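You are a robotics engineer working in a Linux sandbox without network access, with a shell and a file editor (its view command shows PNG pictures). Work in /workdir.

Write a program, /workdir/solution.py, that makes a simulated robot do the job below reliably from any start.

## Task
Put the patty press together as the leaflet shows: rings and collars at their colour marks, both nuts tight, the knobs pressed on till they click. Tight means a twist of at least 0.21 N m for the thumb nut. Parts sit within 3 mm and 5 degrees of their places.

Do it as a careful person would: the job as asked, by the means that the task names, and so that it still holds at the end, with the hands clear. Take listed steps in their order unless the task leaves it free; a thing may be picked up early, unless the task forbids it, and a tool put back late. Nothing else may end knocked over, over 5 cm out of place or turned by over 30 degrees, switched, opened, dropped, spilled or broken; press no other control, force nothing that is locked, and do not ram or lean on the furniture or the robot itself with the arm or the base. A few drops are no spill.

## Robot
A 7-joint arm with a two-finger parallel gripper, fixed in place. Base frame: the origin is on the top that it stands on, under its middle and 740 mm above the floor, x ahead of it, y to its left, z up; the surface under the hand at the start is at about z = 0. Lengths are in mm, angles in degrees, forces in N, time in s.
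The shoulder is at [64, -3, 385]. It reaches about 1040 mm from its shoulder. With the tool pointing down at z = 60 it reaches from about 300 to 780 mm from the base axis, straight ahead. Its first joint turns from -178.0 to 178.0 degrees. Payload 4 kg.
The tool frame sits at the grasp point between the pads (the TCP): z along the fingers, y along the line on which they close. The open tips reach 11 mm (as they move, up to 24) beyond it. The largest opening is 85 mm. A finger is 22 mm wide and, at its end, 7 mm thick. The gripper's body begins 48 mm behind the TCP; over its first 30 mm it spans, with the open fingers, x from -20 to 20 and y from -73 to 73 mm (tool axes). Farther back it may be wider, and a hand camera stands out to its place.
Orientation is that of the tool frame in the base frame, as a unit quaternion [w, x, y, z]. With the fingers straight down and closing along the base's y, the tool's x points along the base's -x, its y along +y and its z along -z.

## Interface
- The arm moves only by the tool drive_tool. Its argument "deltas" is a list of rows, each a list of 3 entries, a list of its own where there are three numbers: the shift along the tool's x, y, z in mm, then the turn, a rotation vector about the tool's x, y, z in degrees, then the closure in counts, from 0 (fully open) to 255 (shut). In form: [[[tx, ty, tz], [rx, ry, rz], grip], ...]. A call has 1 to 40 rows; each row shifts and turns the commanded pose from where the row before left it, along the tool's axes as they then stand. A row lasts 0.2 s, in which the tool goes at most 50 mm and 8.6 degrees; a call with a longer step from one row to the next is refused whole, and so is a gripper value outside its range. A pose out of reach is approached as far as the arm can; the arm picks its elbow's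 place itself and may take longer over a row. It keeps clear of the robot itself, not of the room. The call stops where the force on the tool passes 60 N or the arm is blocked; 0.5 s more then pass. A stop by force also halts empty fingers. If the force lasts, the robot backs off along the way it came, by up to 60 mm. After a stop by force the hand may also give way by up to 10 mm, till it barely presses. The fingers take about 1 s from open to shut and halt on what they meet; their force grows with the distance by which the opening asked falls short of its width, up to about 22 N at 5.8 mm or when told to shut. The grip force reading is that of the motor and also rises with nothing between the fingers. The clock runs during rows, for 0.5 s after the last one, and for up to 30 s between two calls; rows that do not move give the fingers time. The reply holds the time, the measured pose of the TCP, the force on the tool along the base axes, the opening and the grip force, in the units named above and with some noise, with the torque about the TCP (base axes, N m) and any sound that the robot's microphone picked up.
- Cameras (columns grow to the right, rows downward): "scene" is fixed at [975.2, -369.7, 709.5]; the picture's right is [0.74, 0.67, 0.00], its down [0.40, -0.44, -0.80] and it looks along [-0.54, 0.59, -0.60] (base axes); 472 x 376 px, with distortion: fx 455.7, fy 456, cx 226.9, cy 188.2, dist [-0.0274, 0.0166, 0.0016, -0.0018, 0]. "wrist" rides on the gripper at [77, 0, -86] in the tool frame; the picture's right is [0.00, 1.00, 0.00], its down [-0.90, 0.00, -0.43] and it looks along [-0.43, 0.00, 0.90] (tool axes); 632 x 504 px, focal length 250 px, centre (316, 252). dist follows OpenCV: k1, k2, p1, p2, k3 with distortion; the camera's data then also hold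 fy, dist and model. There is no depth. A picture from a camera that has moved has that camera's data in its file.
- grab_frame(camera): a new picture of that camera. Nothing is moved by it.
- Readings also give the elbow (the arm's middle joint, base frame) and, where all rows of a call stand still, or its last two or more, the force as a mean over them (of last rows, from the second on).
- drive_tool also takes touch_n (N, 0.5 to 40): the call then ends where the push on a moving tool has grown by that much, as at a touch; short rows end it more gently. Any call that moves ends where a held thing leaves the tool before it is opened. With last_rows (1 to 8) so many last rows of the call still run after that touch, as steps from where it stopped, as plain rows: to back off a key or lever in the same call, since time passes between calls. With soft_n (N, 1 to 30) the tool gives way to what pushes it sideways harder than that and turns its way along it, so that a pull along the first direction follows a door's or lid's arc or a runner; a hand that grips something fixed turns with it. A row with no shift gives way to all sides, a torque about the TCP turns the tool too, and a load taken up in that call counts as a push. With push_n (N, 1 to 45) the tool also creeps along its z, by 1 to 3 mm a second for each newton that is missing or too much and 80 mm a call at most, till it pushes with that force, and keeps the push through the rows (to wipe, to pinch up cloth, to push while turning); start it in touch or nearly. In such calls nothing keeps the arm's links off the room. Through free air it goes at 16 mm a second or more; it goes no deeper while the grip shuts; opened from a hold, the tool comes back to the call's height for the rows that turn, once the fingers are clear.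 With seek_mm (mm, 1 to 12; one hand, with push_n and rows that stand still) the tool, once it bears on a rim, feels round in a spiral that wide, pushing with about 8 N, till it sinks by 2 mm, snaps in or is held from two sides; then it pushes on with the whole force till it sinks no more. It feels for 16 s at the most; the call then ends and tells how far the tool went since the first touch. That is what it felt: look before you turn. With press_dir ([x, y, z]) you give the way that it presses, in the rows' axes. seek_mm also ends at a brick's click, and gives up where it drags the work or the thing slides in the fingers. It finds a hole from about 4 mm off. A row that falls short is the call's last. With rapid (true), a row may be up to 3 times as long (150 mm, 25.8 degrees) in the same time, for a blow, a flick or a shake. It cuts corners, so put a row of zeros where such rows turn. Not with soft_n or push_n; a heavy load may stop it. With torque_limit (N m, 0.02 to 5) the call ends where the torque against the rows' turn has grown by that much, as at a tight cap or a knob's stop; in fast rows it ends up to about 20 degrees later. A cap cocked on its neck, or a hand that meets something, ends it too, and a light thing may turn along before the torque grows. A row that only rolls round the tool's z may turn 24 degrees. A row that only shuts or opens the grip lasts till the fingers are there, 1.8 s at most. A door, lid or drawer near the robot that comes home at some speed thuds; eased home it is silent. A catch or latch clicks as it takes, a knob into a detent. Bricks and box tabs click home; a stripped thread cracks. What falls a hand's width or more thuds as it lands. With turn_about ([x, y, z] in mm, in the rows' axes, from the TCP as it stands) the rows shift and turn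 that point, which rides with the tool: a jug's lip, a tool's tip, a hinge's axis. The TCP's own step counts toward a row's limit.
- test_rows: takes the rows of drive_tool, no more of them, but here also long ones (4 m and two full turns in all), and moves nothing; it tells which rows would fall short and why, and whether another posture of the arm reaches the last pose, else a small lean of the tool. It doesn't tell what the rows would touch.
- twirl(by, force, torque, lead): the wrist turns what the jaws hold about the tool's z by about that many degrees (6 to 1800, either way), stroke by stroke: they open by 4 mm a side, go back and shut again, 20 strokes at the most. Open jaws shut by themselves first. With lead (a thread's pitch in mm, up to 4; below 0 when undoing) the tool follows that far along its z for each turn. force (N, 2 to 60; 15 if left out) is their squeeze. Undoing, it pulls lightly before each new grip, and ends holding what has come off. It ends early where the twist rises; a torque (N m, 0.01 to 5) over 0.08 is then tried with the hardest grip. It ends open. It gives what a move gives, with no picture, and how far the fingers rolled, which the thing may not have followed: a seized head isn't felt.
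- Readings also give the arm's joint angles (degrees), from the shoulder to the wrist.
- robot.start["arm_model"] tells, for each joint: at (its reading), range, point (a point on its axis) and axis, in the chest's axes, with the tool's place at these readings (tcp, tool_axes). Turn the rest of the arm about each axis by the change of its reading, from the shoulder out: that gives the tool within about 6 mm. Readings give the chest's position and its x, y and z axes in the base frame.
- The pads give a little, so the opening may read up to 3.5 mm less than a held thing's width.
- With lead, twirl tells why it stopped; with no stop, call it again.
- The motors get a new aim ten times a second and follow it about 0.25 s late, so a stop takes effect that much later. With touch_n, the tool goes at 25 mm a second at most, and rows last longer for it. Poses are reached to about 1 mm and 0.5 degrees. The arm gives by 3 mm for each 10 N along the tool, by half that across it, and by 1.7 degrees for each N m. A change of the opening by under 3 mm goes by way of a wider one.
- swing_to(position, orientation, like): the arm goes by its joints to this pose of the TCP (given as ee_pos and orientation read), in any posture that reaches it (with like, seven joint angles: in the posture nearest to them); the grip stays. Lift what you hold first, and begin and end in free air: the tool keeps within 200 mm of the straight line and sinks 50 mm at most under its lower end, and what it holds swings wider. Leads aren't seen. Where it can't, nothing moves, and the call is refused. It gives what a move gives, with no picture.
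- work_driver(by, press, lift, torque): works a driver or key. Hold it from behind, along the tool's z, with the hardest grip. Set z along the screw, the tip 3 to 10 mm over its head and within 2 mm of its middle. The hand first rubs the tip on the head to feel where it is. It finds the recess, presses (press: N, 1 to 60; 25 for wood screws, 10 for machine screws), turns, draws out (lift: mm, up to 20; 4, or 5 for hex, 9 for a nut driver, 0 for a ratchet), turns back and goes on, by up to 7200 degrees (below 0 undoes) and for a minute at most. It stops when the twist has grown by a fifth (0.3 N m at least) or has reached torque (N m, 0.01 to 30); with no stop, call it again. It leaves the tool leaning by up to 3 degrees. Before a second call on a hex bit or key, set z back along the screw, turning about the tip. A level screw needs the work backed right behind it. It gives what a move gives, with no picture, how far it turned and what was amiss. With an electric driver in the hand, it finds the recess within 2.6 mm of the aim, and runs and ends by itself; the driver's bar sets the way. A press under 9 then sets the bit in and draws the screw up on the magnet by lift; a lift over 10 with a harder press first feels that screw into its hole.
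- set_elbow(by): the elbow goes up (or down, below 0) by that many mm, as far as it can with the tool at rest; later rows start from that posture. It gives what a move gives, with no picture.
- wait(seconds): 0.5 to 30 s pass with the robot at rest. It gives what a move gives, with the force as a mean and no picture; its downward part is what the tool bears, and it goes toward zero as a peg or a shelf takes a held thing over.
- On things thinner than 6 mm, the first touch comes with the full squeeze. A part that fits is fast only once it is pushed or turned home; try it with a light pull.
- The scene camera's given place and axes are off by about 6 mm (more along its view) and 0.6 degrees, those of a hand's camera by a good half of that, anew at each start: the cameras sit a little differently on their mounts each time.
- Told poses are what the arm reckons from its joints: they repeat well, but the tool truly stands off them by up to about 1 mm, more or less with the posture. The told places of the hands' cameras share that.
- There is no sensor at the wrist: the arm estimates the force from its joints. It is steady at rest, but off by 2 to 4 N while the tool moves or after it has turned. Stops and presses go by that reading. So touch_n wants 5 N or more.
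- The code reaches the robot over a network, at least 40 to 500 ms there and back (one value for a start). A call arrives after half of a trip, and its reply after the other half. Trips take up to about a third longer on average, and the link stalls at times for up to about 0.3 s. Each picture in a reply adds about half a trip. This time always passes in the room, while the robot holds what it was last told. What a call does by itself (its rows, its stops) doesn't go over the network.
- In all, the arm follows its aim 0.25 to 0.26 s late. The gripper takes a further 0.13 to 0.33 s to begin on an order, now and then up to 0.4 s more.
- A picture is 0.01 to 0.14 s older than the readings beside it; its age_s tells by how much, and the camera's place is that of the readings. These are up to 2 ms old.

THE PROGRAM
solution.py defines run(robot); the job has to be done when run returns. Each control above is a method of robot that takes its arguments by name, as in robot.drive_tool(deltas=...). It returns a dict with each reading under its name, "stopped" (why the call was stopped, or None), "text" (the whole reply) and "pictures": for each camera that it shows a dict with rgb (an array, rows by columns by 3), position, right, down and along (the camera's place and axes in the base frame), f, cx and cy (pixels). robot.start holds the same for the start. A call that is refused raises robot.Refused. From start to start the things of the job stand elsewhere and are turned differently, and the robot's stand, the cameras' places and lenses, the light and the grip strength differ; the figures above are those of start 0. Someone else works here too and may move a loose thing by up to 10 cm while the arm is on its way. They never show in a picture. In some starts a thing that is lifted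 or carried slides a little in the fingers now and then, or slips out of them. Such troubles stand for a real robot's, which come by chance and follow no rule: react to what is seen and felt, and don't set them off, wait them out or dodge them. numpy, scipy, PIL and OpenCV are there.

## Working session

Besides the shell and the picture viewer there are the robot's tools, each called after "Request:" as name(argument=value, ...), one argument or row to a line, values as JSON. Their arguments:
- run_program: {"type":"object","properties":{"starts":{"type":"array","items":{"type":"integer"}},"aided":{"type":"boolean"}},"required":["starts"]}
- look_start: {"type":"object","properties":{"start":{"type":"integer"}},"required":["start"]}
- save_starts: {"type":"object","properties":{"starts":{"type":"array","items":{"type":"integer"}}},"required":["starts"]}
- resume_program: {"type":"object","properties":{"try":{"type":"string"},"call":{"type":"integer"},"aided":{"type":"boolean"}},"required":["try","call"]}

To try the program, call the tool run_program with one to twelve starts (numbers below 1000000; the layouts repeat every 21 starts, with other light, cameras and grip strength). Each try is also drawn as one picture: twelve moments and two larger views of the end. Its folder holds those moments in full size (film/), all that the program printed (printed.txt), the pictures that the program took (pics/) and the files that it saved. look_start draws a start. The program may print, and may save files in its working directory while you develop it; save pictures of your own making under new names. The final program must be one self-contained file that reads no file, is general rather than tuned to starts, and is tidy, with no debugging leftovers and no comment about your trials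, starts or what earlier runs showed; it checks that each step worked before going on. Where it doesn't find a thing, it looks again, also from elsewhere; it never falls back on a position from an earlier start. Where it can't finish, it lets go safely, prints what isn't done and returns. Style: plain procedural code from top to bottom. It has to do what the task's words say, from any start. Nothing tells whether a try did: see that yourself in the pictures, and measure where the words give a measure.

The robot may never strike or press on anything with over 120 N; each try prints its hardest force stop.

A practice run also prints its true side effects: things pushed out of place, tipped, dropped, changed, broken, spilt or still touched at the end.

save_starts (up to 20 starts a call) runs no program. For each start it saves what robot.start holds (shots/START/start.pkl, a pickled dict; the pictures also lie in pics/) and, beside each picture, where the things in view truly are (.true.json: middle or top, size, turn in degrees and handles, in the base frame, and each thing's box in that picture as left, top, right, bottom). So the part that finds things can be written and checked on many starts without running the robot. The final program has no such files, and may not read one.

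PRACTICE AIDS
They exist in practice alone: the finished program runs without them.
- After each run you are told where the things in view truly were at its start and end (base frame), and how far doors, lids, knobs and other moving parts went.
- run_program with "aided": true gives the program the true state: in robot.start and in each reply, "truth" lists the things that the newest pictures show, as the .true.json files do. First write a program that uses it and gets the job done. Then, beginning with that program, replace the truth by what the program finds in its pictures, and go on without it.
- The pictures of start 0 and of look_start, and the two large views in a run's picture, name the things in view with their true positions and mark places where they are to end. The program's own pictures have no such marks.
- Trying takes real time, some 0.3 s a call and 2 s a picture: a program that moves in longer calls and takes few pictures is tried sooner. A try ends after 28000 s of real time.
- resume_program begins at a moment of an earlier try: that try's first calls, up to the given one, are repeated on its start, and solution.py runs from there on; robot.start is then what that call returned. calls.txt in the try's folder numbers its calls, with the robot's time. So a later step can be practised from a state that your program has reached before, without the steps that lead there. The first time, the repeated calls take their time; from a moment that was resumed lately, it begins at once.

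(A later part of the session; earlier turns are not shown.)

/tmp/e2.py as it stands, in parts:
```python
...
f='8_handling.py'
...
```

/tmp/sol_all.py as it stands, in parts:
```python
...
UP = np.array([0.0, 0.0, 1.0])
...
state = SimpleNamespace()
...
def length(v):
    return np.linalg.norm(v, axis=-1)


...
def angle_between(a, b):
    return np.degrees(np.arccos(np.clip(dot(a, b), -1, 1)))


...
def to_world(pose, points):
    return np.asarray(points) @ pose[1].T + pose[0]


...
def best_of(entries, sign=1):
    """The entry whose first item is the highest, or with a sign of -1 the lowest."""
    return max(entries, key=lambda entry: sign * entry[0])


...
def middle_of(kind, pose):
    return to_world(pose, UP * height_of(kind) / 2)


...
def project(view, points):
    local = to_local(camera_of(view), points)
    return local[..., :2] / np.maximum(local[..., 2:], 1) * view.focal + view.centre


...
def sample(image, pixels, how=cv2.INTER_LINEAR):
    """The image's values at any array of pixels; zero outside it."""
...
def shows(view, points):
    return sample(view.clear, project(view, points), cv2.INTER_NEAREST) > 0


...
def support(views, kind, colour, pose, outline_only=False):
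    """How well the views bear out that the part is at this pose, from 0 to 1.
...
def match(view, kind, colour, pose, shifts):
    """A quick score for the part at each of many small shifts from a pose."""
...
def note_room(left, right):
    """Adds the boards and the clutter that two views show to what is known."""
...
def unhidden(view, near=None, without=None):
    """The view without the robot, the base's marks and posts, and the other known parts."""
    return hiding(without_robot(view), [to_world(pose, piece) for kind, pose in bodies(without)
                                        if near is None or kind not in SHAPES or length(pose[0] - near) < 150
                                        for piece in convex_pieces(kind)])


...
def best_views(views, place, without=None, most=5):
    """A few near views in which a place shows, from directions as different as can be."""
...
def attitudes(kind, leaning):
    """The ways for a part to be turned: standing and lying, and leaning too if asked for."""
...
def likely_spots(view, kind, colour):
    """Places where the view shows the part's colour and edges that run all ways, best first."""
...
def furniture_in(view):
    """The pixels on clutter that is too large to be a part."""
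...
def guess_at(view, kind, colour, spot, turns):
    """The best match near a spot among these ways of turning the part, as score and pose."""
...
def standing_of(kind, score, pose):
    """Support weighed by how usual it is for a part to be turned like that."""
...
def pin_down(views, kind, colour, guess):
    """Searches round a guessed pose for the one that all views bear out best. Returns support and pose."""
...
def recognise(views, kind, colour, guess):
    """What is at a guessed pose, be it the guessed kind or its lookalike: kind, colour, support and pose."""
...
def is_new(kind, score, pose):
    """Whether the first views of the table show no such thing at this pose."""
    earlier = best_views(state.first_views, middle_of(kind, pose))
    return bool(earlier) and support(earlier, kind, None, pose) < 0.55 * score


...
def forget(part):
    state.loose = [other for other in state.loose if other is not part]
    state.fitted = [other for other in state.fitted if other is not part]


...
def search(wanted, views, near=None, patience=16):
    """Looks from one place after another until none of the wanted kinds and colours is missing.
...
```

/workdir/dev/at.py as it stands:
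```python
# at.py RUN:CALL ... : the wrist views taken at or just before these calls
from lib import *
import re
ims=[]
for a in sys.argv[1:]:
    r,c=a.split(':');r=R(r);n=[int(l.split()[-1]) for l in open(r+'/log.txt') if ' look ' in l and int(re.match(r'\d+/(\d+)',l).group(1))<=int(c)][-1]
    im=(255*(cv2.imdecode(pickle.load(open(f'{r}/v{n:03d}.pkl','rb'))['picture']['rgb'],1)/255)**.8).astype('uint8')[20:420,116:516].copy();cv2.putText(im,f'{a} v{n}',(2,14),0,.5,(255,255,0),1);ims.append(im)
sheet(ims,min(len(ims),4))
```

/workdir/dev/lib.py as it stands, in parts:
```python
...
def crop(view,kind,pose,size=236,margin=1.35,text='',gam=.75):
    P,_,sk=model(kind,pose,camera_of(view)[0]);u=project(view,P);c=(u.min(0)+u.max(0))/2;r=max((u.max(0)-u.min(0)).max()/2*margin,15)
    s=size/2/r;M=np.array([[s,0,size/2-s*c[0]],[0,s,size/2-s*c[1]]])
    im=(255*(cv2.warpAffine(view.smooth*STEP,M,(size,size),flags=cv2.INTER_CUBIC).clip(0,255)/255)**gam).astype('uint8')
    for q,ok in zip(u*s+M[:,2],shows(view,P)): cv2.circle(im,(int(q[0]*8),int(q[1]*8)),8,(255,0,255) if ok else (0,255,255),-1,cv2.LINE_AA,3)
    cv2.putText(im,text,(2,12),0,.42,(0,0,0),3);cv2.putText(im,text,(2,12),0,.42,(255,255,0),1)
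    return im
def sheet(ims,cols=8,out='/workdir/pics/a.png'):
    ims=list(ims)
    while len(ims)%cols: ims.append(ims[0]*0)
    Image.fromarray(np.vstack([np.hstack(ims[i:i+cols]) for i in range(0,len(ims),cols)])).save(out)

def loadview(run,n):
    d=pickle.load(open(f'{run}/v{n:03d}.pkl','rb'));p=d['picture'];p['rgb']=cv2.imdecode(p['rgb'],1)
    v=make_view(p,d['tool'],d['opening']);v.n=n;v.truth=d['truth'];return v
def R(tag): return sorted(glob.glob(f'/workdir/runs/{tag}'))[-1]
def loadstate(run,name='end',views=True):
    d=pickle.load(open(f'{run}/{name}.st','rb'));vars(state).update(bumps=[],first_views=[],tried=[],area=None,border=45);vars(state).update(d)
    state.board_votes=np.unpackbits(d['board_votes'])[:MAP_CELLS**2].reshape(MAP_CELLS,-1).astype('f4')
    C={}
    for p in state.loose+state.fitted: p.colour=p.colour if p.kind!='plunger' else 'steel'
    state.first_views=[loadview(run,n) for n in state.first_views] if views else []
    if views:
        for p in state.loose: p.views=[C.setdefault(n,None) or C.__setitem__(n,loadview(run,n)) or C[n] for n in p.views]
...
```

Request:
run_program(
  starts=[105,111,114,117,130,107,121,131],
  aided=true,
)

```text
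start 105: the program ran to its end; ended at 1363 s after 690 calls; force stops 0; side effects: none; picture: runs/023_start105/film.png
truly, at the start (base frame, mm): press base middle [356.0, 166.0, 49.0], turned -87.0 degrees; mould disc middle [-194.0, 282.0, 6.0], turned 113.0 degrees; red mould ring middle [139.0, 271.0, 24.0], turned -1.0 degrees; press plunger middle [-166.0, 359.0, 42.0], turned -4.0 degrees; red stem collar middle [610.0, 160.0, 15.0], turned 124.0 degrees; mould disc middle [245.0, 118.0, 6.0], turned 39.0 degrees; yellow mould ring middle [-52.0, 270.0, 24.0], turned 0.0 degrees; press plunger middle [-39.0, 347.0, 50.0], turned 130.0 degrees; yellow stem collar middle [657.0, 194.0, 15.0], turned 75.0 degrees; mould disc middle [52.0, 389.0, 14.0], turned -82.0 degrees; green mould ring middle [46.0, 272.0, 24.0], turned -114.0 degrees; press plunger middle [366.0, 350.0, 42.0], turned -177.0 degrees; green stem collar middle [563.0, 132.0, 15.0], turned 2.0 degrees; spacer sleeve middle [447.0, 373.0, 29.0], turned -168.0 degrees; spacer sleeve middle [795.0, 130.0, 29.0], turned 76.0 degrees; press bridge middle [725.0, 275.0, 25.0], turned 90.0 degrees
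truly, at the end (base frame, mm): press base middle [357.0, 166.0, 49.0], turned -87.0 degrees; red mould ring middle [353.0, 234.0, 30.0], turned 3.0 degrees; press plunger middle [360.0, 99.0, 67.0], turned 151.0 degrees; red stem collar middle [353.0, 235.0, 89.0], turned 110.0 degrees; yellow mould ring middle [357.0, 166.0, 30.0], turned -88.0 degrees; press plunger middle [357.0, 166.0, 67.0], turned -11.0 degrees; yellow stem collar middle [356.0, 167.0, 89.0], turned 86.0 degrees; green mould ring middle [361.0, 99.0, 30.0], turned -128.0 degrees; press plunger middle [352.0, 235.0, 67.0], turned -173.0 degrees; green stem collar middle [360.0, 99.0, 89.0], turned 0.0 degrees; spacer sleeve middle [350.0, 286.0, 43.0], turned -13.0 degrees; spacer sleeve middle [363.0, 47.0, 43.0], turned 26.0 degrees; press bridge middle [356.0, 166.0, 77.0], turned 93.0 degrees; plunger knob middle [352.0, 235.0, 111.0], turned -103.0 degrees; plunger knob middle [357.0, 166.0, 111.0], turned -43.0 degrees; plunger knob middle [360.0, 99.0, 111.0], turned 159.0 degrees
The press is put together.
20 fitted; cpu 171 rss 371 | search8@35; DROP ring@118; insertfail@118; notfitted ring@120; search0@124; DROP nut@279; insertfail@279; search16@319; setdown True@376; search0@381; DROP collar@467; insertfail@467; notfitted collar@469; search6@485; DROP knob@546; insertfail@546; notfitted knob@548; search2@556; setdown True@570; search0@575; setdown True@591; search0@596; setdown True@610; search0@615; setdown True@630; search0@635

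start 111: the program ran to its end; ended at 634 s after 339 calls; force stops 0; side effects: none; picture: runs/023_start111/film.png
truly, at the start (base frame, mm): press base middle [258.0, 281.0, 49.0], turned -92.0 degrees; red mould ring middle [87.0, 296.0, 24.0], turned -115.0 degrees; press plunger middle [-78.0, 417.0, 50.0], turned -131.0 degrees; red stem collar middle [566.0, 251.0, 15.0], turned -178.0 degrees; mould disc middle [94.0, 387.0, 14.0], turned 45.0 degrees; yellow mould ring middle [-102.0, 304.0, 24.0], turned 0.0 degrees; press plunger middle [12.0, 388.0, 50.0], turned 21.0 degrees; yellow stem collar middle [604.0, 236.0, 15.0], turned -69.0 degrees; mould disc middle [-193.0, 260.0, 6.0], turned -70.0 degrees; green mould ring middle [-8.0, 309.0, 24.0], turned 107.0 degrees; press plunger middle [-196.0, 435.0, 42.0], turned 71.0 degrees; green stem collar middle [491.0, 231.0, 15.0], turned 40.0 degrees; spacer sleeve middle [538.0, 407.0, 37.0], turned -151.0 degrees; spacer sleeve middle [420.0, 244.0, 29.0], turned -170.0 degrees; press bridge middle [675.0, 325.0, 25.0], turned 90.0 degrees; plunger knob middle [485.0, 290.0, 21.0], turned 0.0 degrees
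truly, at the end (base frame, mm): press base middle [258.0, 281.0, 49.0], turned -92.0 degrees; red mould ring middle [259.0, 349.0, 30.0], turned -138.0 degrees; press plunger middle [-78.0, 417.0, 50.0], turned -131.0 degrees; red stem collar middle [566.0, 251.0, 15.0], turned -178.0 degrees; mould disc middle [260.0, 349.0, 20.0], turned -93.0 degrees; yellow mould ring middle [258.0, 282.0, 30.0], turned -39.0 degrees; press plunger middle [12.0, 388.0, 50.0], turned 21.0 degrees; yellow stem collar middle [604.0, 236.0, 15.0], turned -69.0 degrees; mould disc middle [258.0, 281.0, 20.0], turned -54.0 degrees; press plunger middle [-196.0, 435.0, 42.0], turned 71.0 degrees; green stem collar middle [491.0, 231.0, 15.0], turned 40.0 degrees; spacer sleeve middle [538.0, 407.0, 37.0], turned -151.0 degrees; spacer sleeve middle [420.0, 244.0, 29.0], turned -170.0 degrees; press bridge middle [675.0, 325.0, 25.0], turned 90.0 degrees; plunger knob middle [485.0, 290.0, 21.0], turned 0.0 degrees; plunger knob middle [546.0, 290.0, 21.0], turned 0.0 degrees
Not done: no green ring was found. Still to be fitted: ring, plunger, plunger, plunger, sleeve, sleeve, bridge, nut, nut, collar, collar, collar, knob, knob, knob
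5 fitted; cpu 111 rss 437 | search8@37; pickfail disc@42; search0@47; DROP disc@57; insertfail@57; notfitted disc@60; search0@64; DROP ring@150; insertfail@150; notfitted ring@153; search0@157; DROP ring@186; insertfail@186; notfitted ring@188; search32['ring']@262; search32['ring']@337

start 114: the program ran to its end; ended at 1678 s after 825 calls; force stops 0; side effects: none; picture: runs/023_start114/film.png
truly, at the start (base frame, mm): press base middle [496.0, 18.0, 49.0], turned -40.0 degrees; red mould ring middle [332.0, 159.0, 24.0], turned 40.0 degrees; press plunger middle [153.0, 362.0, 42.0], turned -27.0 degrees; red stem collar middle [563.0, -261.0, 15.0], turned 52.0 degrees; mould disc middle [330.0, -82.0, 6.0], turned 178.0 degrees; yellow mould ring middle [260.0, 253.0, 24.0], turned -158.0 degrees; press plunger middle [287.0, -7.0, 42.0], turned -131.0 degrees; yellow stem collar middle [604.0, -283.0, 15.0], turned -60.0 degrees; mould disc middle [449.0, -133.0, 6.0], turned 179.0 degrees; green mould ring middle [339.0, 307.0, 24.0], turned -147.0 degrees; press plunger middle [409.0, 234.0, 50.0], turned -56.0 degrees; green stem collar middle [500.0, -174.0, 7.0], turned -75.0 degrees; spacer sleeve middle [768.0, -361.0, 10.0], turned 40.0 degrees; spacer sleeve middle [711.0, -216.0, 37.0], turned -57.0 degrees; press bridge middle [743.0, -283.0, 25.0], turned 45.0 degrees; plunger knob middle [583.0, -173.0, 21.0], turned -45.0 degrees
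truly, at the end (base frame, mm): press base middle [496.0, 18.0, 49.0], turned -40.0 degrees; red mould ring middle [445.0, 63.0, 30.0], turned 42.0 degrees; press plunger middle [496.0, 18.0, 67.0], turned -122.0 degrees; red stem collar middle [444.0, 63.0, 89.0], turned 12.0 degrees; yellow mould ring middle [497.0, 18.0, 30.0], turned -155.0 degrees; press plunger middle [549.0, -25.0, 67.0], turned -166.0 degrees; yellow stem collar middle [497.0, 18.0, 89.0], turned 51.0 degrees; green mould ring middle [550.0, -24.0, 30.0], turned -147.0 degrees; press plunger middle [444.0, 63.0, 67.0], turned -105.0 degrees; green stem collar middle [549.0, -24.0, 89.0], turned -60.0 degrees; spacer sleeve middle [588.0, -58.0, 43.0], turned 174.0 degrees; spacer sleeve middle [404.0, 95.0, 43.0], turned 11.0 degrees; press bridge middle [497.0, 19.0, 77.0], turned 140.0 degrees; plunger knob middle [496.0, 18.0, 111.0], turned -40.0 degrees; plunger knob middle [113.0, 66.0, 16.0], turned -37.0 degrees; plunger knob middle [445.0, 63.0, 111.0], turned -13.0 degrees
Not done: the black knob could not be put at its place. Still to be fitted: knob
19 fitted; cpu 376 rss 347 | search10@39; pickfail disc@43; search0@48; DROP disc@58; insertfail@58; search0@63; DROP disc@110; insertfail@110; search0@115; DROP ring@145; insertfail@145; search2@154; DROP ring@200; insertfail@200; search0@206; slid ring [ 2.3 -0.1 -0.4]@219; setdown True@222; search0@227; DROP plunger@291; insertfail@291; search2@300; bump@307; pickfail plunger@307; search0@312; setdown True@330; search0@335; setdown True@387; search0@392; DROP bridge@422; insertfail@422; search0@428; DROP nut@459; insertfail@459; notfitted nut@461; search0@465; DROP collar@575; insertfail@575; search0@580; setdown True@594; search2@603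; DROP knob@664; insertfail@664; notfitted knob@666; search6@682; nomove@699; search0@705; nomove@705; search0@710; nomove@710; search0@715; nomove@715; search0@720; nomove@720; search0@725; nomove@725; search2@734; nomove@734; search0@739; nomove@739; search0@744; nomove@744; search

start 117: the program ran to its end; ended at 1446 s after 787 calls; force stops 3, the hardest at 65 N; side effects: none; picture: runs/023_start117/film.png
truly, at the start (base frame, mm): press base middle [105.0, 320.0, 49.0], turned 139.0 degrees; red mould ring middle [-70.0, 439.0, 16.0], turned 12.0 degrees; press plunger middle [-310.0, 73.0, 42.0], turned 179.0 degrees; red stem collar middle [282.0, 525.0, 11.0], turned -164.0 degrees; mould disc middle [-107.0, 295.0, 14.0], turned 163.0 degrees; yellow mould ring middle [-329.0, 211.0, 24.0], turned 87.0 degrees; press plunger middle [-321.0, 327.0, 50.0], turned -171.0 degrees; yellow stem collar middle [286.0, 617.0, 15.0], turned 29.0 degrees; mould disc middle [-1.0, 279.0, 6.0], turned 139.0 degrees; green mould ring middle [-184.0, 249.0, 24.0], turned -25.0 degrees; press plunger middle [-33.0, 524.0, 42.0], turned 61.0 degrees; green stem collar middle [232.0, 479.0, 11.0], turned 140.0 degrees; spacer sleeve middle [47.0, 539.0, 29.0], turned 53.0 degrees; spacer sleeve middle [367.0, 534.0, 29.0], turned 80.0 degrees; press bridge middle [283.0, 742.0, 25.0], turned 135.0 degrees; plunger knob middle [180.0, 536.0, 21.0], turned -25.0 degrees
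truly, at the end (base frame, mm): press base middle [105.0, 320.0, 49.0], turned 139.0 degrees; red mould ring middle [156.0, 276.0, 30.0], turned 84.0 degrees; press plunger middle [54.0, 365.0, 67.0], turned 62.0 degrees; red stem collar middle [156.0, 276.0, 89.0], turned 155.0 degrees; yellow mould ring middle [105.0, 319.0, 30.0], turned 40.0 degrees; press plunger middle [105.0, 320.0, 67.0], turned 173.0 degrees; yellow stem collar middle [104.0, 321.0, 89.0], turned 86.0 degrees; green mould ring middle [54.0, 364.0, 30.0], turned -148.0 degrees; press plunger middle [156.0, 276.0, 67.0], turned -24.0 degrees; green stem collar middle [78.0, 359.0, 89.0], turned 176.0 degrees; spacer sleeve middle [14.0, 399.0, 43.0], turned -123.0 degrees; spacer sleeve middle [194.0, 241.0, 43.0], turned 66.0 degrees; press bridge middle [104.0, 321.0, 77.0], turned 139.0 degrees; plunger knob middle [181.0, 535.0, 21.0], turned -25.0 degrees; plunger knob middle [218.0, 626.0, 21.0], turned 45.0 degrees; plunger knob middle [215.0, 701.0, 21.0], turned 22.0 degrees
Not done: no green collar was found. Still to be fitted: collar, knob, knob, knob
16 fitted; cpu 268 rss 421 | search6@30; insertfail@73; setdown True@79; search0@84; DROP ring@113; insertfail@113; notfitted ring@115; search0@119; slid plunger [ 0.1 -0.   1.4]@190; setdown True@229; search0@234; DROP sleeve@263; insertfail@263; search0@268; setdown True@304; search0@309; DROP sleeve@323; insertfail@323; notfitted sleeve@325; search0@329; slid sleeve [-1.3  0.3  0.8]@344; setdown True@347; search0@352; DROP collar@565; insertfail@565; notfitted collar@568; travelfail@616; travelfail@627; travelfail@632; travelfail@637; search32['collar']@646; search32['collar']@717

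start 130: the program ran to its end; ended at 1076 s after 478 calls; force stops 0; side effects: none; picture: runs/023_start130/film.png
truly, at the start (base frame, mm): press base middle [331.0, 250.0, 49.0], turned 91.0 degrees; mould disc middle [-25.0, 410.0, 14.0], turned 86.0 degrees; red mould ring middle [108.0, 295.0, 24.0], turned 30.0 degrees; press plunger middle [-221.0, 389.0, 42.0], turned 25.0 degrees; red stem collar middle [520.0, 122.0, 11.0], turned -111.0 degrees; mould disc middle [208.0, 371.0, 6.0], turned -28.0 degrees; yellow mould ring middle [-155.0, 268.0, 23.0], turned -10.0 degrees; press plunger middle [269.0, 61.0, 42.0], turned -30.0 degrees; yellow stem collar middle [580.0, 144.0, 15.0], turned -75.0 degrees; mould disc middle [-32.0, 237.0, 14.0], turned -5.0 degrees; green mould ring middle [-35.0, 317.0, 24.0], turned 105.0 degrees; press plunger middle [89.0, 403.0, 50.0], turned -17.0 degrees; green stem collar middle [421.0, 208.0, 7.0], turned 127.0 degrees; spacer sleeve middle [597.0, -17.0, 29.0], turned 89.0 degrees; spacer sleeve middle [430.0, 98.0, 29.0], turned 153.0 degrees; press bridge middle [675.0, 275.0, 25.0], turned 90.0 degrees
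truly, at the end (base frame, mm): press base middle [331.0, 250.0, 49.0], turned 91.0 degrees; red mould ring middle [332.0, 182.0, 30.0], turned -177.0 degrees; press plunger middle [331.0, 250.0, 67.0], turned -150.0 degrees; red stem collar middle [520.0, 122.0, 11.0], turned -111.0 degrees; yellow mould ring middle [332.0, 251.0, 30.0], turned -83.0 degrees; press plunger middle [286.0, 199.0, 33.0], turned -177.0 degrees; yellow stem collar middle [580.0, 144.0, 15.0], turned -75.0 degrees; mould disc middle [330.0, 318.0, 20.0], turned 41.0 degrees; green mould ring middle [330.0, 319.0, 30.0], turned 2.0 degrees; press plunger middle [333.0, 182.0, 67.0], turned -49.0 degrees; green stem collar middle [421.0, 208.0, 7.0], turned 127.0 degrees; spacer sleeve middle [597.0, -17.0, 29.0], turned 89.0 degrees; spacer sleeve middle [430.0, 98.0, 29.0], turned 153.0 degrees; press bridge middle [675.0, 275.0, 25.0], turned 90.0 degrees; plunger knob middle [477.0, 228.0, 21.0], turned 92.0 degrees; plunger knob middle [546.0, 240.0, 21.0], turned 0.0 degrees
Not done: no steel plunger was found. Still to be fitted: plunger, sleeve, sleeve, bridge, nut, nut, collar, collar, collar, knob, knob, knob
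8 fitted; cpu 325 rss 461 | search14@47; DROP disc@74; insertfail@74; search0@80; DROP disc@110; insertfail@110; search0@115; setdown True@132; search0@137; setdown True@153; search0@158; DROP ring@187; insertfail@187; search0@192; travelfail@220; insertfail@220; notfitted ring@222; search0@226; pickfail ring@247; search0@251; slid ring [-0.  -0.3  4.4]@263; slid plunger [0.1 0.  1.6]@280; DROP plunger@297; insertfail@297; notfitted plunger@299; search32['plunger']@374; disturbed False 3@381; slid plunger [ 0.3 -0.3 -1.6]@393; search32['plunger']@475

start 107: the program ran to its end; ended at 1132 s after 543 calls; force stops 0; side effects: none; picture: runs/023_start107/film.png
truly, at the start (base frame, mm): press base middle [488.0, 14.0, 49.0], turned -45.0 degrees; mould disc middle [138.0, 383.0, 6.0], turned -67.0 degrees; red mould ring middle [341.0, 16.0, 16.0], turned 29.0 degrees; press plunger middle [220.0, 377.0, 47.0], turned 96.0 degrees; red stem collar middle [591.0, -266.0, 15.0], turned -18.0 degrees; mould disc middle [352.0, 299.0, 14.0], turned -45.0 degrees; yellow mould ring middle [189.0, 263.0, 24.0], turned -45.0 degrees; press plunger middle [297.0, 119.0, 50.0], turned -112.0 degrees; yellow stem collar middle [584.0, -326.0, 15.0], turned -111.0 degrees; mould disc middle [350.0, -129.0, 6.0], turned -51.0 degrees; green mould ring middle [351.0, 191.0, 24.0], turned -126.0 degrees; press plunger middle [260.0, 290.0, 50.0], turned -122.0 degrees; green stem collar middle [465.0, -184.0, 7.0], turned -156.0 degrees; spacer sleeve middle [466.0, -262.0, 29.0], turned -28.0 degrees; spacer sleeve middle [651.0, -28.0, 29.0], turned 33.0 degrees; press bridge middle [743.0, -283.0, 25.0], turned 45.0 degrees
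truly, at the end (base frame, mm): press base middle [488.0, 14.0, 49.0], turned -45.0 degrees; red mould ring middle [441.0, 62.0, 30.0], turned -5.0 degrees; press plunger middle [535.0, -35.0, 67.0], turned -49.0 degrees; red stem collar middle [591.0, -266.0, 15.0], turned -18.0 degrees; yellow mould ring middle [488.0, 15.0, 30.0], turned -79.0 degrees; press plunger middle [441.0, 63.0, 67.0], turned -112.0 degrees; yellow stem collar middle [584.0, -326.0, 15.0], turned -111.0 degrees; green mould ring middle [536.0, -35.0, 30.0], turned 135.0 degrees; press plunger middle [489.0, 16.0, 67.0], turned 148.0 degrees; green stem collar middle [465.0, -184.0, 7.0], turned -156.0 degrees; spacer sleeve middle [403.0, 99.0, 43.0], turned 53.0 degrees; spacer sleeve middle [572.0, -71.0, 43.0], turned 31.0 degrees; press bridge middle [584.0, 21.0, 14.0], turned 129.0 degrees; plunger knob middle [550.0, -172.0, 21.0], turned -66.0 degrees; plunger knob middle [627.0, -216.0, 21.0], turned -45.0 degrees; plunger knob middle [663.0, -285.0, 21.0], turned -144.0 degrees
Not done: the black bridge could not be put at its place. Still to be fitted: bridge, nut, nut, collar, collar, collar, knob, knob, knob
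11 fitted; cpu 466 rss 361 | search8@52; DROP ring@115; insertfail@115; notfitted ring@117; search8@137; pickfail ring@177; search0@182; DROP plunger@228; insertfail@228; search0@233; DROP bridge@318; insertfail@318; notfitted bridge@320; search8@340; nomove@342; search2@351; nomove@351; search4@364; nomove@364; search8@385; nomove@385; search2@394; nomove@394; search0@399; nomove@399; search2@408; nomove@408; search0@413; nomove@413; search2@422; nomove@422; search2@431; nomove@431; search2@440; nomove@440; search0@445; nomove@445; search2@454; nomove@454; search2@463; nomove@463; search2@472; nomove@472; search8@493; nomove@493; search4@506; nomove@506; search6@523; nomove@523; search2@532; nomove@532; search2@541

start 121: the program ran to its end; ended at 1135 s after 426 calls; force stops 0; side effects: none; picture: runs/023_start121/film.png
truly, at the start (base frame, mm): press base middle [220.0, 374.0, 49.0], turned -2.0 degrees; red mould ring middle [22.0, 320.0, 24.0], turned 0.0 degrees; press plunger middle [-211.0, 446.0, 47.0], turned -42.0 degrees; red stem collar middle [493.0, 220.0, 15.0], turned 0.0 degrees; mould disc middle [142.0, 221.0, 6.0], turned -16.0 degrees; yellow mould ring middle [-84.0, 425.0, 24.0], turned 5.0 degrees; press plunger middle [-249.0, 263.0, 42.0], turned -77.0 degrees; yellow stem collar middle [569.0, 213.0, 15.0], turned 53.0 degrees; mould disc middle [23.0, 433.0, 14.0], turned -145.0 degrees; green mould ring middle [-65.0, 320.0, 24.0], turned 0.0 degrees; press plunger middle [-162.0, 295.0, 50.0], turned -44.0 degrees; green stem collar middle [325.0, 252.0, 7.0], turned 70.0 degrees; spacer sleeve middle [252.0, 160.0, 29.0], turned -74.0 degrees; spacer sleeve middle [414.0, 260.0, 37.0], turned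 -90.0 degrees; press bridge middle [625.0, 325.0, 25.0], turned 90.0 degrees; plunger knob middle [445.0, 316.0, 21.0], turned 86.0 degrees
truly, at the end (base frame, mm): press base middle [220.0, 375.0, 49.0], turned -2.0 degrees; red mould ring middle [152.0, 377.0, 30.0], turned -80.0 degrees; red stem collar middle [493.0, 220.0, 15.0], turned 0.0 degrees; yellow mould ring middle [221.0, 375.0, 30.0], turned -32.0 degrees; press plunger middle [222.0, 374.0, 67.0], turned -152.0 degrees; yellow stem collar middle [569.0, 213.0, 15.0], turned 53.0 degrees; mould disc middle [288.0, 373.0, 20.0], turned -139.0 degrees; green mould ring middle [288.0, 373.0, 30.0], turned -62.0 degrees; press plunger middle [152.0, 377.0, 67.0], turned -83.0 degrees; green stem collar middle [325.0, 252.0, 7.0], turned 70.0 degrees; spacer sleeve middle [252.0, 160.0, 29.0], turned -74.0 degrees; spacer sleeve middle [414.0, 260.0, 37.0], turned -90.0 degrees; press bridge middle [625.0, 325.0, 25.0], turned 90.0 degrees; plunger knob middle [445.0, 316.0, 21.0], turned 86.0 degrees; plunger knob middle [496.0, 290.0, 21.0], turned 0.0 degrees; plunger knob middle [570.0, 278.0, 21.0], turned -149.0 degrees
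Not done: no steel plunger was found. Still to be fitted: plunger, sleeve, sleeve, bridge, nut, nut, collar, collar, collar, knob, knob, knob
8 fitted; cpu 326 rss 439 | search8@34; DROP disc@44; insertfail@44; notfitted disc@46; search0@50; setdown True@65; search0@70; DROP disc@100; insertfail@100; search0@105; setdown True@137; search0@142; DROP disc@156; insertfail@156; search0@161; DROP ring@207; insertfail@207; DROP plunger@276; insertfail@276; search32['plunger']@349; search32['plunger']@422

start 131: the program ran to its end; ended at 787 s after 379 calls; force stops 0; side effects: none; picture: runs/023_start131/film.png
truly, at the start (base frame, mm): press base middle [335.0, 355.0, 49.0], turned 0.0 degrees; mould disc middle [50.0, 290.0, 14.0], turned 90.0 degrees; red mould ring middle [135.0, 353.0, 24.0], turned -27.0 degrees; press plunger middle [-68.0, 393.0, 50.0], turned -118.0 degrees; red stem collar middle [593.0, 244.0, 15.0], turned -129.0 degrees; mould disc middle [219.0, 249.0, 6.0], turned -26.0 degrees; yellow mould ring middle [-193.0, 299.0, 16.0], turned 153.0 degrees; press plunger middle [58.0, 464.0, 50.0], turned -157.0 degrees; yellow stem collar middle [633.0, 182.0, 15.0], turned -129.0 degrees; mould disc middle [209.0, 129.0, 6.0], turned -91.0 degrees; green mould ring middle [28.0, 378.0, 24.0], turned 119.0 degrees; press plunger middle [369.0, 147.0, 42.0], turned 178.0 degrees; green stem collar middle [553.0, 236.0, 15.0], turned 88.0 degrees; spacer sleeve middle [327.0, 198.0, 29.0], turned -80.0 degrees; spacer sleeve middle [423.0, 213.0, 29.0], turned -124.0 degrees; press bridge middle [725.0, 325.0, 25.0], turned 90.0 degrees
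truly, at the end (base frame, mm): press base middle [335.0, 355.0, 49.0], turned 0.0 degrees; red mould ring middle [267.0, 355.0, 30.0], turned -84.0 degrees; press plunger middle [336.0, 354.0, 67.0], turned 161.0 degrees; red stem collar middle [593.0, 244.0, 15.0], turned -129.0 degrees; yellow mould ring middle [336.0, 355.0, 30.0], turned -24.0 degrees; press plunger middle [267.0, 355.0, 67.0], turned 158.0 degrees; yellow stem collar middle [633.0, 182.0, 15.0], turned -129.0 degrees; mould disc middle [404.0, 355.0, 20.0], turned -136.0 degrees; green mould ring middle [404.0, 354.0, 30.0], turned 57.0 degrees; press plunger middle [457.0, 234.0, 15.0], turned -14.0 degrees; green stem collar middle [553.0, 236.0, 15.0], turned 88.0 degrees; spacer sleeve middle [327.0, 198.0, 29.0], turned -80.0 degrees; spacer sleeve middle [431.0, 213.0, 29.0], turned -143.0 degrees; press bridge middle [725.0, 325.0, 25.0], turned 90.0 degrees; plunger knob middle [537.0, 317.0, 21.0], turned 101.0 degrees; plunger knob middle [596.0, 290.0, 21.0], turned 0.0 degrees
Not done: no steel plunger was found. Still to be fitted: plunger, sleeve, sleeve, bridge, nut, nut, collar, collar, collar, knob, knob, knob
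8 fitted; cpu 308 rss 438 | search4@26; DROP disc@37; insertfail@37; notfitted disc@40; search0@44; slid disc [-10.9  -0.  -13. ]@54; insertfail@54; setdown False@54; setdown True@59; search0@64; DROP disc@93; insertfail@93; search0@98; DROP plunger@197; insertfail@197; search32['plunger']@270; search32['plunger']@377
```

```bash
cd /workdir; cat dev/near.py; cd dev; grep -h ' look ' ../runs/023_start130/log.txt | awk -F'[/ ]+' '$2>=299 && $2<=303'; grep -h ' look ' ../runs/023_start131/log.txt | awk -F'[/ ]+' '$2>=197 && $2<=203';  grep -h ' look ' ../runs/023_start121/log.txt | awk -F'[/ ]+' '$2>=276 && $2<=282'; grep -h ' look ' ../runs/023_start107/log.txt | awk -F'[/ ]+' '$2>=318 && $2<=325'; grep -h ' look ' ../runs/023_start111/log.txt | awk -F'[/ ]+' '$2>=186 && $2<=193'; python at.py 023_start130:303 023_start130:307 023_start131:203 023_start131:207 023_start121:282 023_start107:325 023_start107:340 023_start111:193
```

```text
# near.py RUN x y from to [n] : crops of the best views round a place
from lib import *
run=R(sys.argv[1]);loadstate(run,'end',False);p=np.array([float(sys.argv[2]),float(sys.argv[3]),15]);rad=float(sys.argv[6]) if len(sys.argv)>6 else 130
V=[loadview(run,n) for n in range(int(sys.argv[4]),int(sys.argv[5]),2)]
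ring=p+circle(rad,0,20)[:,:3]
V=sorted([v for v in V if shows(without_robot(v),ring).mean()>.4 and shows(v,p)],key=lambda v:length(camera_of(v)[0]-p))[:3]
ims=[]
for v in V:
    u=project(v,ring);c=project(v,p);r=np.median(length(u-c))*1.1;s=200/r;M=np.array([[s,0,200-s*c[0]],[0,s,200-s*c[1]]])
    im=(255*(cv2.warpAffine(v.smooth*STEP,M,(400,400),flags=cv2.INTER_CUBIC).clip(0,255)/255)**.8).astype('uint8');cv2.putText(im,str(v.n),(2,14),0,.5,(255,255,0),1);ims.append(im)
sheet(ims,3)
607/299   look rss358 111
610/301   look rss358 112
612/303   look rss358 113
330/200   look rss310 71
331/202   look rss310 72
647/279   look rss332 98
649/281   look rss332 99
530/320   look rss350 122
532/322   look rss350 123
533/324   look rss350 124
379/188   look rss331 67
382/190   look rss331 68
384/192   look rss331 69
```

View /workdir/pics/a.png

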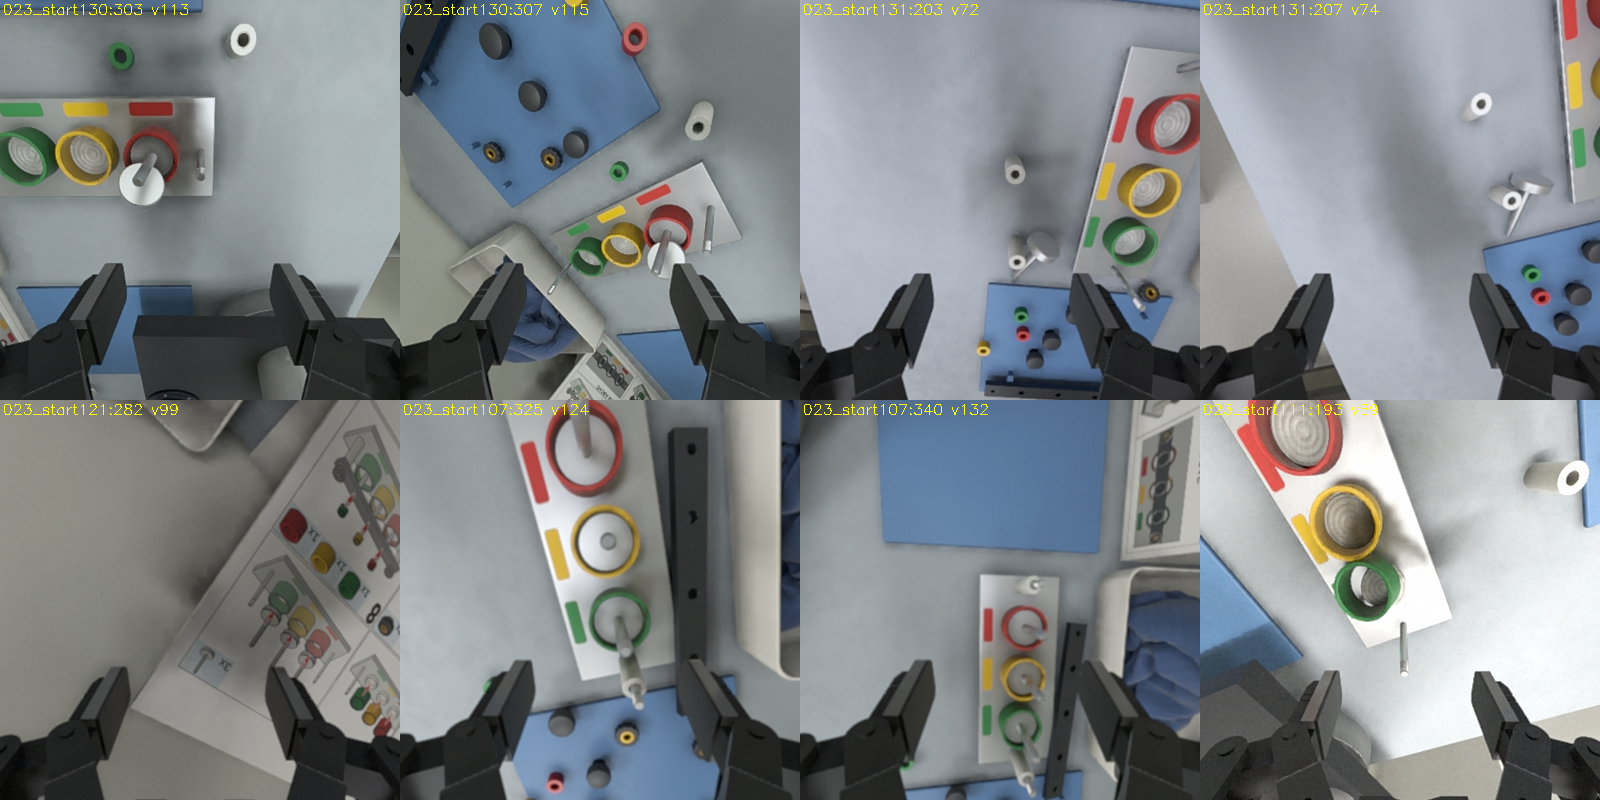

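```bash
cd /workdir/dev && cat > why2.py <<'E'
# why2.py RUN CALL kind colour x y z N : why a dropped part is (not) recognised
from lib import *
import re
run=R(sys.argv[1]);call=int(sys.argv[2]);kind,col=sys.argv[3:5];c=np.array(sys.argv[5:8],float);N=int(sys.argv[8])
L=[(int(re.match(r'\d+/(\d+)',l).group(1)),l) for l in open(run+'/log.txt') if re.match(r'\d+/\d+',l)]
sts=sorted(int(f.split('/c')[-1][:-3]) for f in glob.glob(run+'/c*.st'));st=max(s for s in sts if s<=call)
loadstate(run,f'c{st}')
for k,l in L:
    if st<=k<=call and ' pick '+kind in l:
        p=np.array(re.search(r'\[(.*?)\]',l).group(1).split(),float)
        for q in state.loose:
            if q.kind==kind and length(q.pose[0]-p)<15: forget(q)
V=[loadview(run,int(l.split()[-1])) for k,l in [e for e in L if ' look ' in e[1] and e[0]>call][:N+1]]
while not 30<length(V[0].tool[0]-V[1].tool[0])<45: V.pop(0)
V=V[:N]
for a,b in zip(V[::2],V[1::2]): note_room(a,b)
ims=[]
for v in V[1::2]:
    v=unhidden(v);S=likely_spots(v,kind,col);k=[i for i,x in enumerate(S) if length((x-c)[:2])<45]
    G=[guess_at(v,kind,col,S[i],attitudes(kind,False)) for i in k]
    print(v.n,'shows',shows(v,c),'ranks',k,np.round([g[0] for g in G],2))
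    if not G: continue
    sc,g=best_of(G);W=best_views(V,to_world(g,UP*8))
    if len(W)<2: print('  views',len(W));continue
    s,p=pin_down(W,kind,col,g);y=recognise(W,kind,col,g)
    print('  ',[w.n for w in W],f'{s:.2f} outline {support(W,kind,col,p,True):.2f} nocol {support(W,kind,None,p):.2f}',middle_of(kind,p),angle_between(p[1][:,2],UP).round(),f'standing {standing_of(kind,s,p):.2f}',y[0],round(y[2],2),'furn',np.mean([sample(furniture_in(w),project(w,to_world(p,UP*8))) for w in W]),'new',is_new(kind,s,p))
    ims+=[crop(w,kind,p,200,text=f'{w.n} {s:.2f}') for w in W[:3]]
if ims: sheet(ims,9,sys.argv[9] if len(sys.argv)>9 else '/workdir/pics/a.png')
E
python why2.py 023_start131 197 plunger steel 445 234 15 6 /tmp/w1.png > /tmp/w1 & python why2.py 023_start130 299 plunger steel 286 199 33 6 /tmp/w2.png > /tmp/w2 & python why2.py 023_start111 188 ring green 245 213 33 6 /tmp/w3.png > /tmp/w3 & wait; cat /tmp/w[123]; python -c "
from PIL import Image;import numpy as np,glob
Image.fromarray(np.vstack([np.array(Image.open(f)) for f in sorted(glob.glob('/tmp/w?.png'))])).save('/workdir/pics/a.png')"
```

```text
72 shows True ranks [0, 3, 5, 8, 12, 13, 65] [0.29 0.19 0.16 0.13 0.19 0.28 0.17]
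   [73, 71, 72, 74] 0.45 outline 0.51 nocol 0.45 [456.46 232.2   14.82] 107.0 standing 0.42 disc 0.61 furn 0.0 new True
74 shows False ranks [0, 2, 4, 5, 10, 16, 54] [0.23 0.25 0.31 0.21 0.28 0.13 0.22]
   [73, 71, 72, 74] 0.45 outline 0.51 nocol 0.45 [456.45 232.16  14.93] 107.0 standing 0.41 disc 0.61 furn 0.0 new True
76 shows False ranks [61] [0.14]
   [71, 74, 76, 72, 73] 0.12 outline 0.12 nocol 0.12 [398.32 244.25  24.72] 101.0 standing 0.11 plunger 0.12 furn 0.0 new False
113 shows True ranks [2, 5, 18, 25, 37] [0.22 0.21 0.21 0.21 0.24]
   [113, 116, 114, 112, 117] 0.16 outline 0.20 nocol 0.16 [323.12 147.06  25.08] 101.0 standing 0.00 plunger 0.16 furn 0.0 new False
115 shows False ranks [43] [0.14]
   [112, 116, 114, 113, 117] 0.14 outline 0.14 nocol 0.14 [259.64 276.31  20.97] 102.0 standing 0.13 plunger 0.14 furn 0.0 new False
117 shows True ranks [1, 3, 18, 20, 27, 32, 33] [0.28 0.2  0.22 0.2  0.19 0.2  0.16]
   [112, 114, 116, 113, 117] 0.14 outline 0.20 nocol 0.14 [321.12 148.94  18.94] 97.0 standing 0.00 plunger 0.14 furn 0.0 new False
69 shows False ranks [] []
71 shows False ranks [] []
73 shows False ranks [] []
```

View /workdir/pics/a.png

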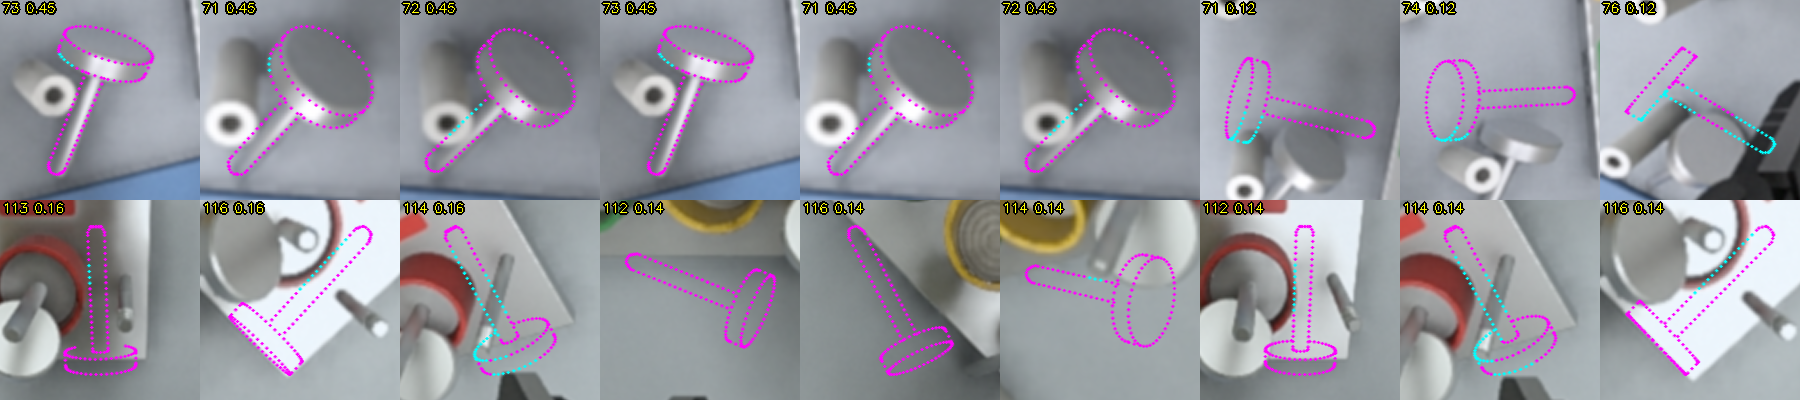

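```bash
cd /workdir && cat > dev/slips.py <<'E'
import glob,re,sys
n=0;lift=0
for r in sorted(sum([glob.glob(f'/workdir/runs/{t}_*') for t in sys.argv[1:]],[])):
    try: L=open(r+'/log.txt').read().split('\n')
    except: continue
    n+=1;pick=None;t0=0
    for i,l in enumerate(L):
        if ' pick ' in l: pick=l
        if pick and re.search(r'w (0\.\d|-0\.\d)\b',l) and ('swing' in l or 'drive' in l):
            if any('DROP' in x for x in L[i:i+2]): pick=None;continue
            f=[x for x in L[i:] if 'searched' in x][:1]
            if 'swing' in l: print(r[-12:],re.sub(r'\s+',' ',re.sub(r't\d.*to','->',pick)),'| sw',re.sub(r'\s+',' ',l.split('[')[1]),'| found',re.sub(r'\s+',' ',f[0][-48:]) if f else '')
            else: lift+=1
            pick=None
print(n,'runs; in lift',lift)
E
python dev/slips.py 018 019 020 021 022 023
```

```text
018_start105 358/203 pick plunger [-168.8 357.8 0. ] -> [360. 97.8 25. ] | sw  77. 276. 211.]  | found t0.0 s0.76 sleeve [793.7 130.8 -0. ] t0.0 s0.77
018_start110 197/114 pick ring [ 28.4 378.4 8. ] -> [403.4 354.8 14. ] | sw 400. 355. 180.]  | found ] t0.0 s0.60 ring [219.5 443.2 0. ] t0.0 s0.71
018_start111 122/49 pick disc [-193.1 259.5 -0. ] -> [257.4 280.6 14. ] | sw -148. 410. 157.]  | found 0.0 s0.71 disc [-281.3 214.9 0. ] t0.0 s0.68
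019_start105 507/276 pick sleeve [239.6 341.4 0. ] -> [363.6 45.7 14. ] | sw 347. 189. 207.]  | found 0.0 s0.75 sleeve [242.5 294.1 8.2] t86.3 s0.56
019_start117 357/201 pick plunger [-310. 72.4 0. ] -> [300. 320. 3.] | sw 295. 327. 219.]  | found 6 s0.66 plunger [264. 346.1 24.6] t106.3 s0.66
020_start117 456/258 pick bridge [283.2 743.6 19. ] -> [104.1 320.5 72. ] 0.0 | sw 288. 738. 171.]  | found t0.0 s0.73 bridge [284.2 743.6 19.3] t0.0 s0.70
020_start124 246/138 pick plunger [251. 215.4 0. ] -> [399.2 199.2 25. ] 0.0 | sw 399. 199. 228.]  | found 0.0 s0.67 plunger [302.6 216.4 -0. ] t0.0 s0.61
021_start105 91/36 pick disc [ 52. 387.7 8. ] -> [351.9 233.8 14. ] 0.0 | sw 352. 233. 170.]  | found ] t0.0 s0.78 disc [329.2 258.1 8. ] t0.0 s0.62
021_start105 774/358 pick nut [603.5 322.9 8. ] -> [364.2 46.3 89.6] 0.0 | sw 604. 323. 176.]  | found  t0.0 s0.74 nut [549.8 521. 16. ] t180.0 s0.73
021_start105 1119/538 pick knob [655.5 266.9 8. ] -> [359.4 97.9 98. ] 0.0 | sw 368. 102. 180.]  | found  searched [] knob [448.7 137. 0. ] t0.0 s0.68
021_start130 1015/475 pick knob [606.6 240.3 8. ] -> [329.7 318.6 98. ] 0.0 | sw 352. 321. 180.]  | found  searched [] knob [512.9 297.4 8. ] t0.0 s0.72
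022_start130 394/185 pick plunger [-222. 388.4 0. ] -> [329.8 318.3 25. ] 0.0 | sw 330. 316. 228.]  | found 0 s0.74 plunger [206.2 354.5 24.1] t105.3 s0.67
023_start130 461/211 pick ring [-150.4 268.2 8.1] -> [330.9 250.7 14. ] 0.0 | sw 316. 260. 180.]  | found ] t0.0 s0.51 ring [175.9 316.7 -0. ] t0.0 s0.77
52 runs; in lift 10
```

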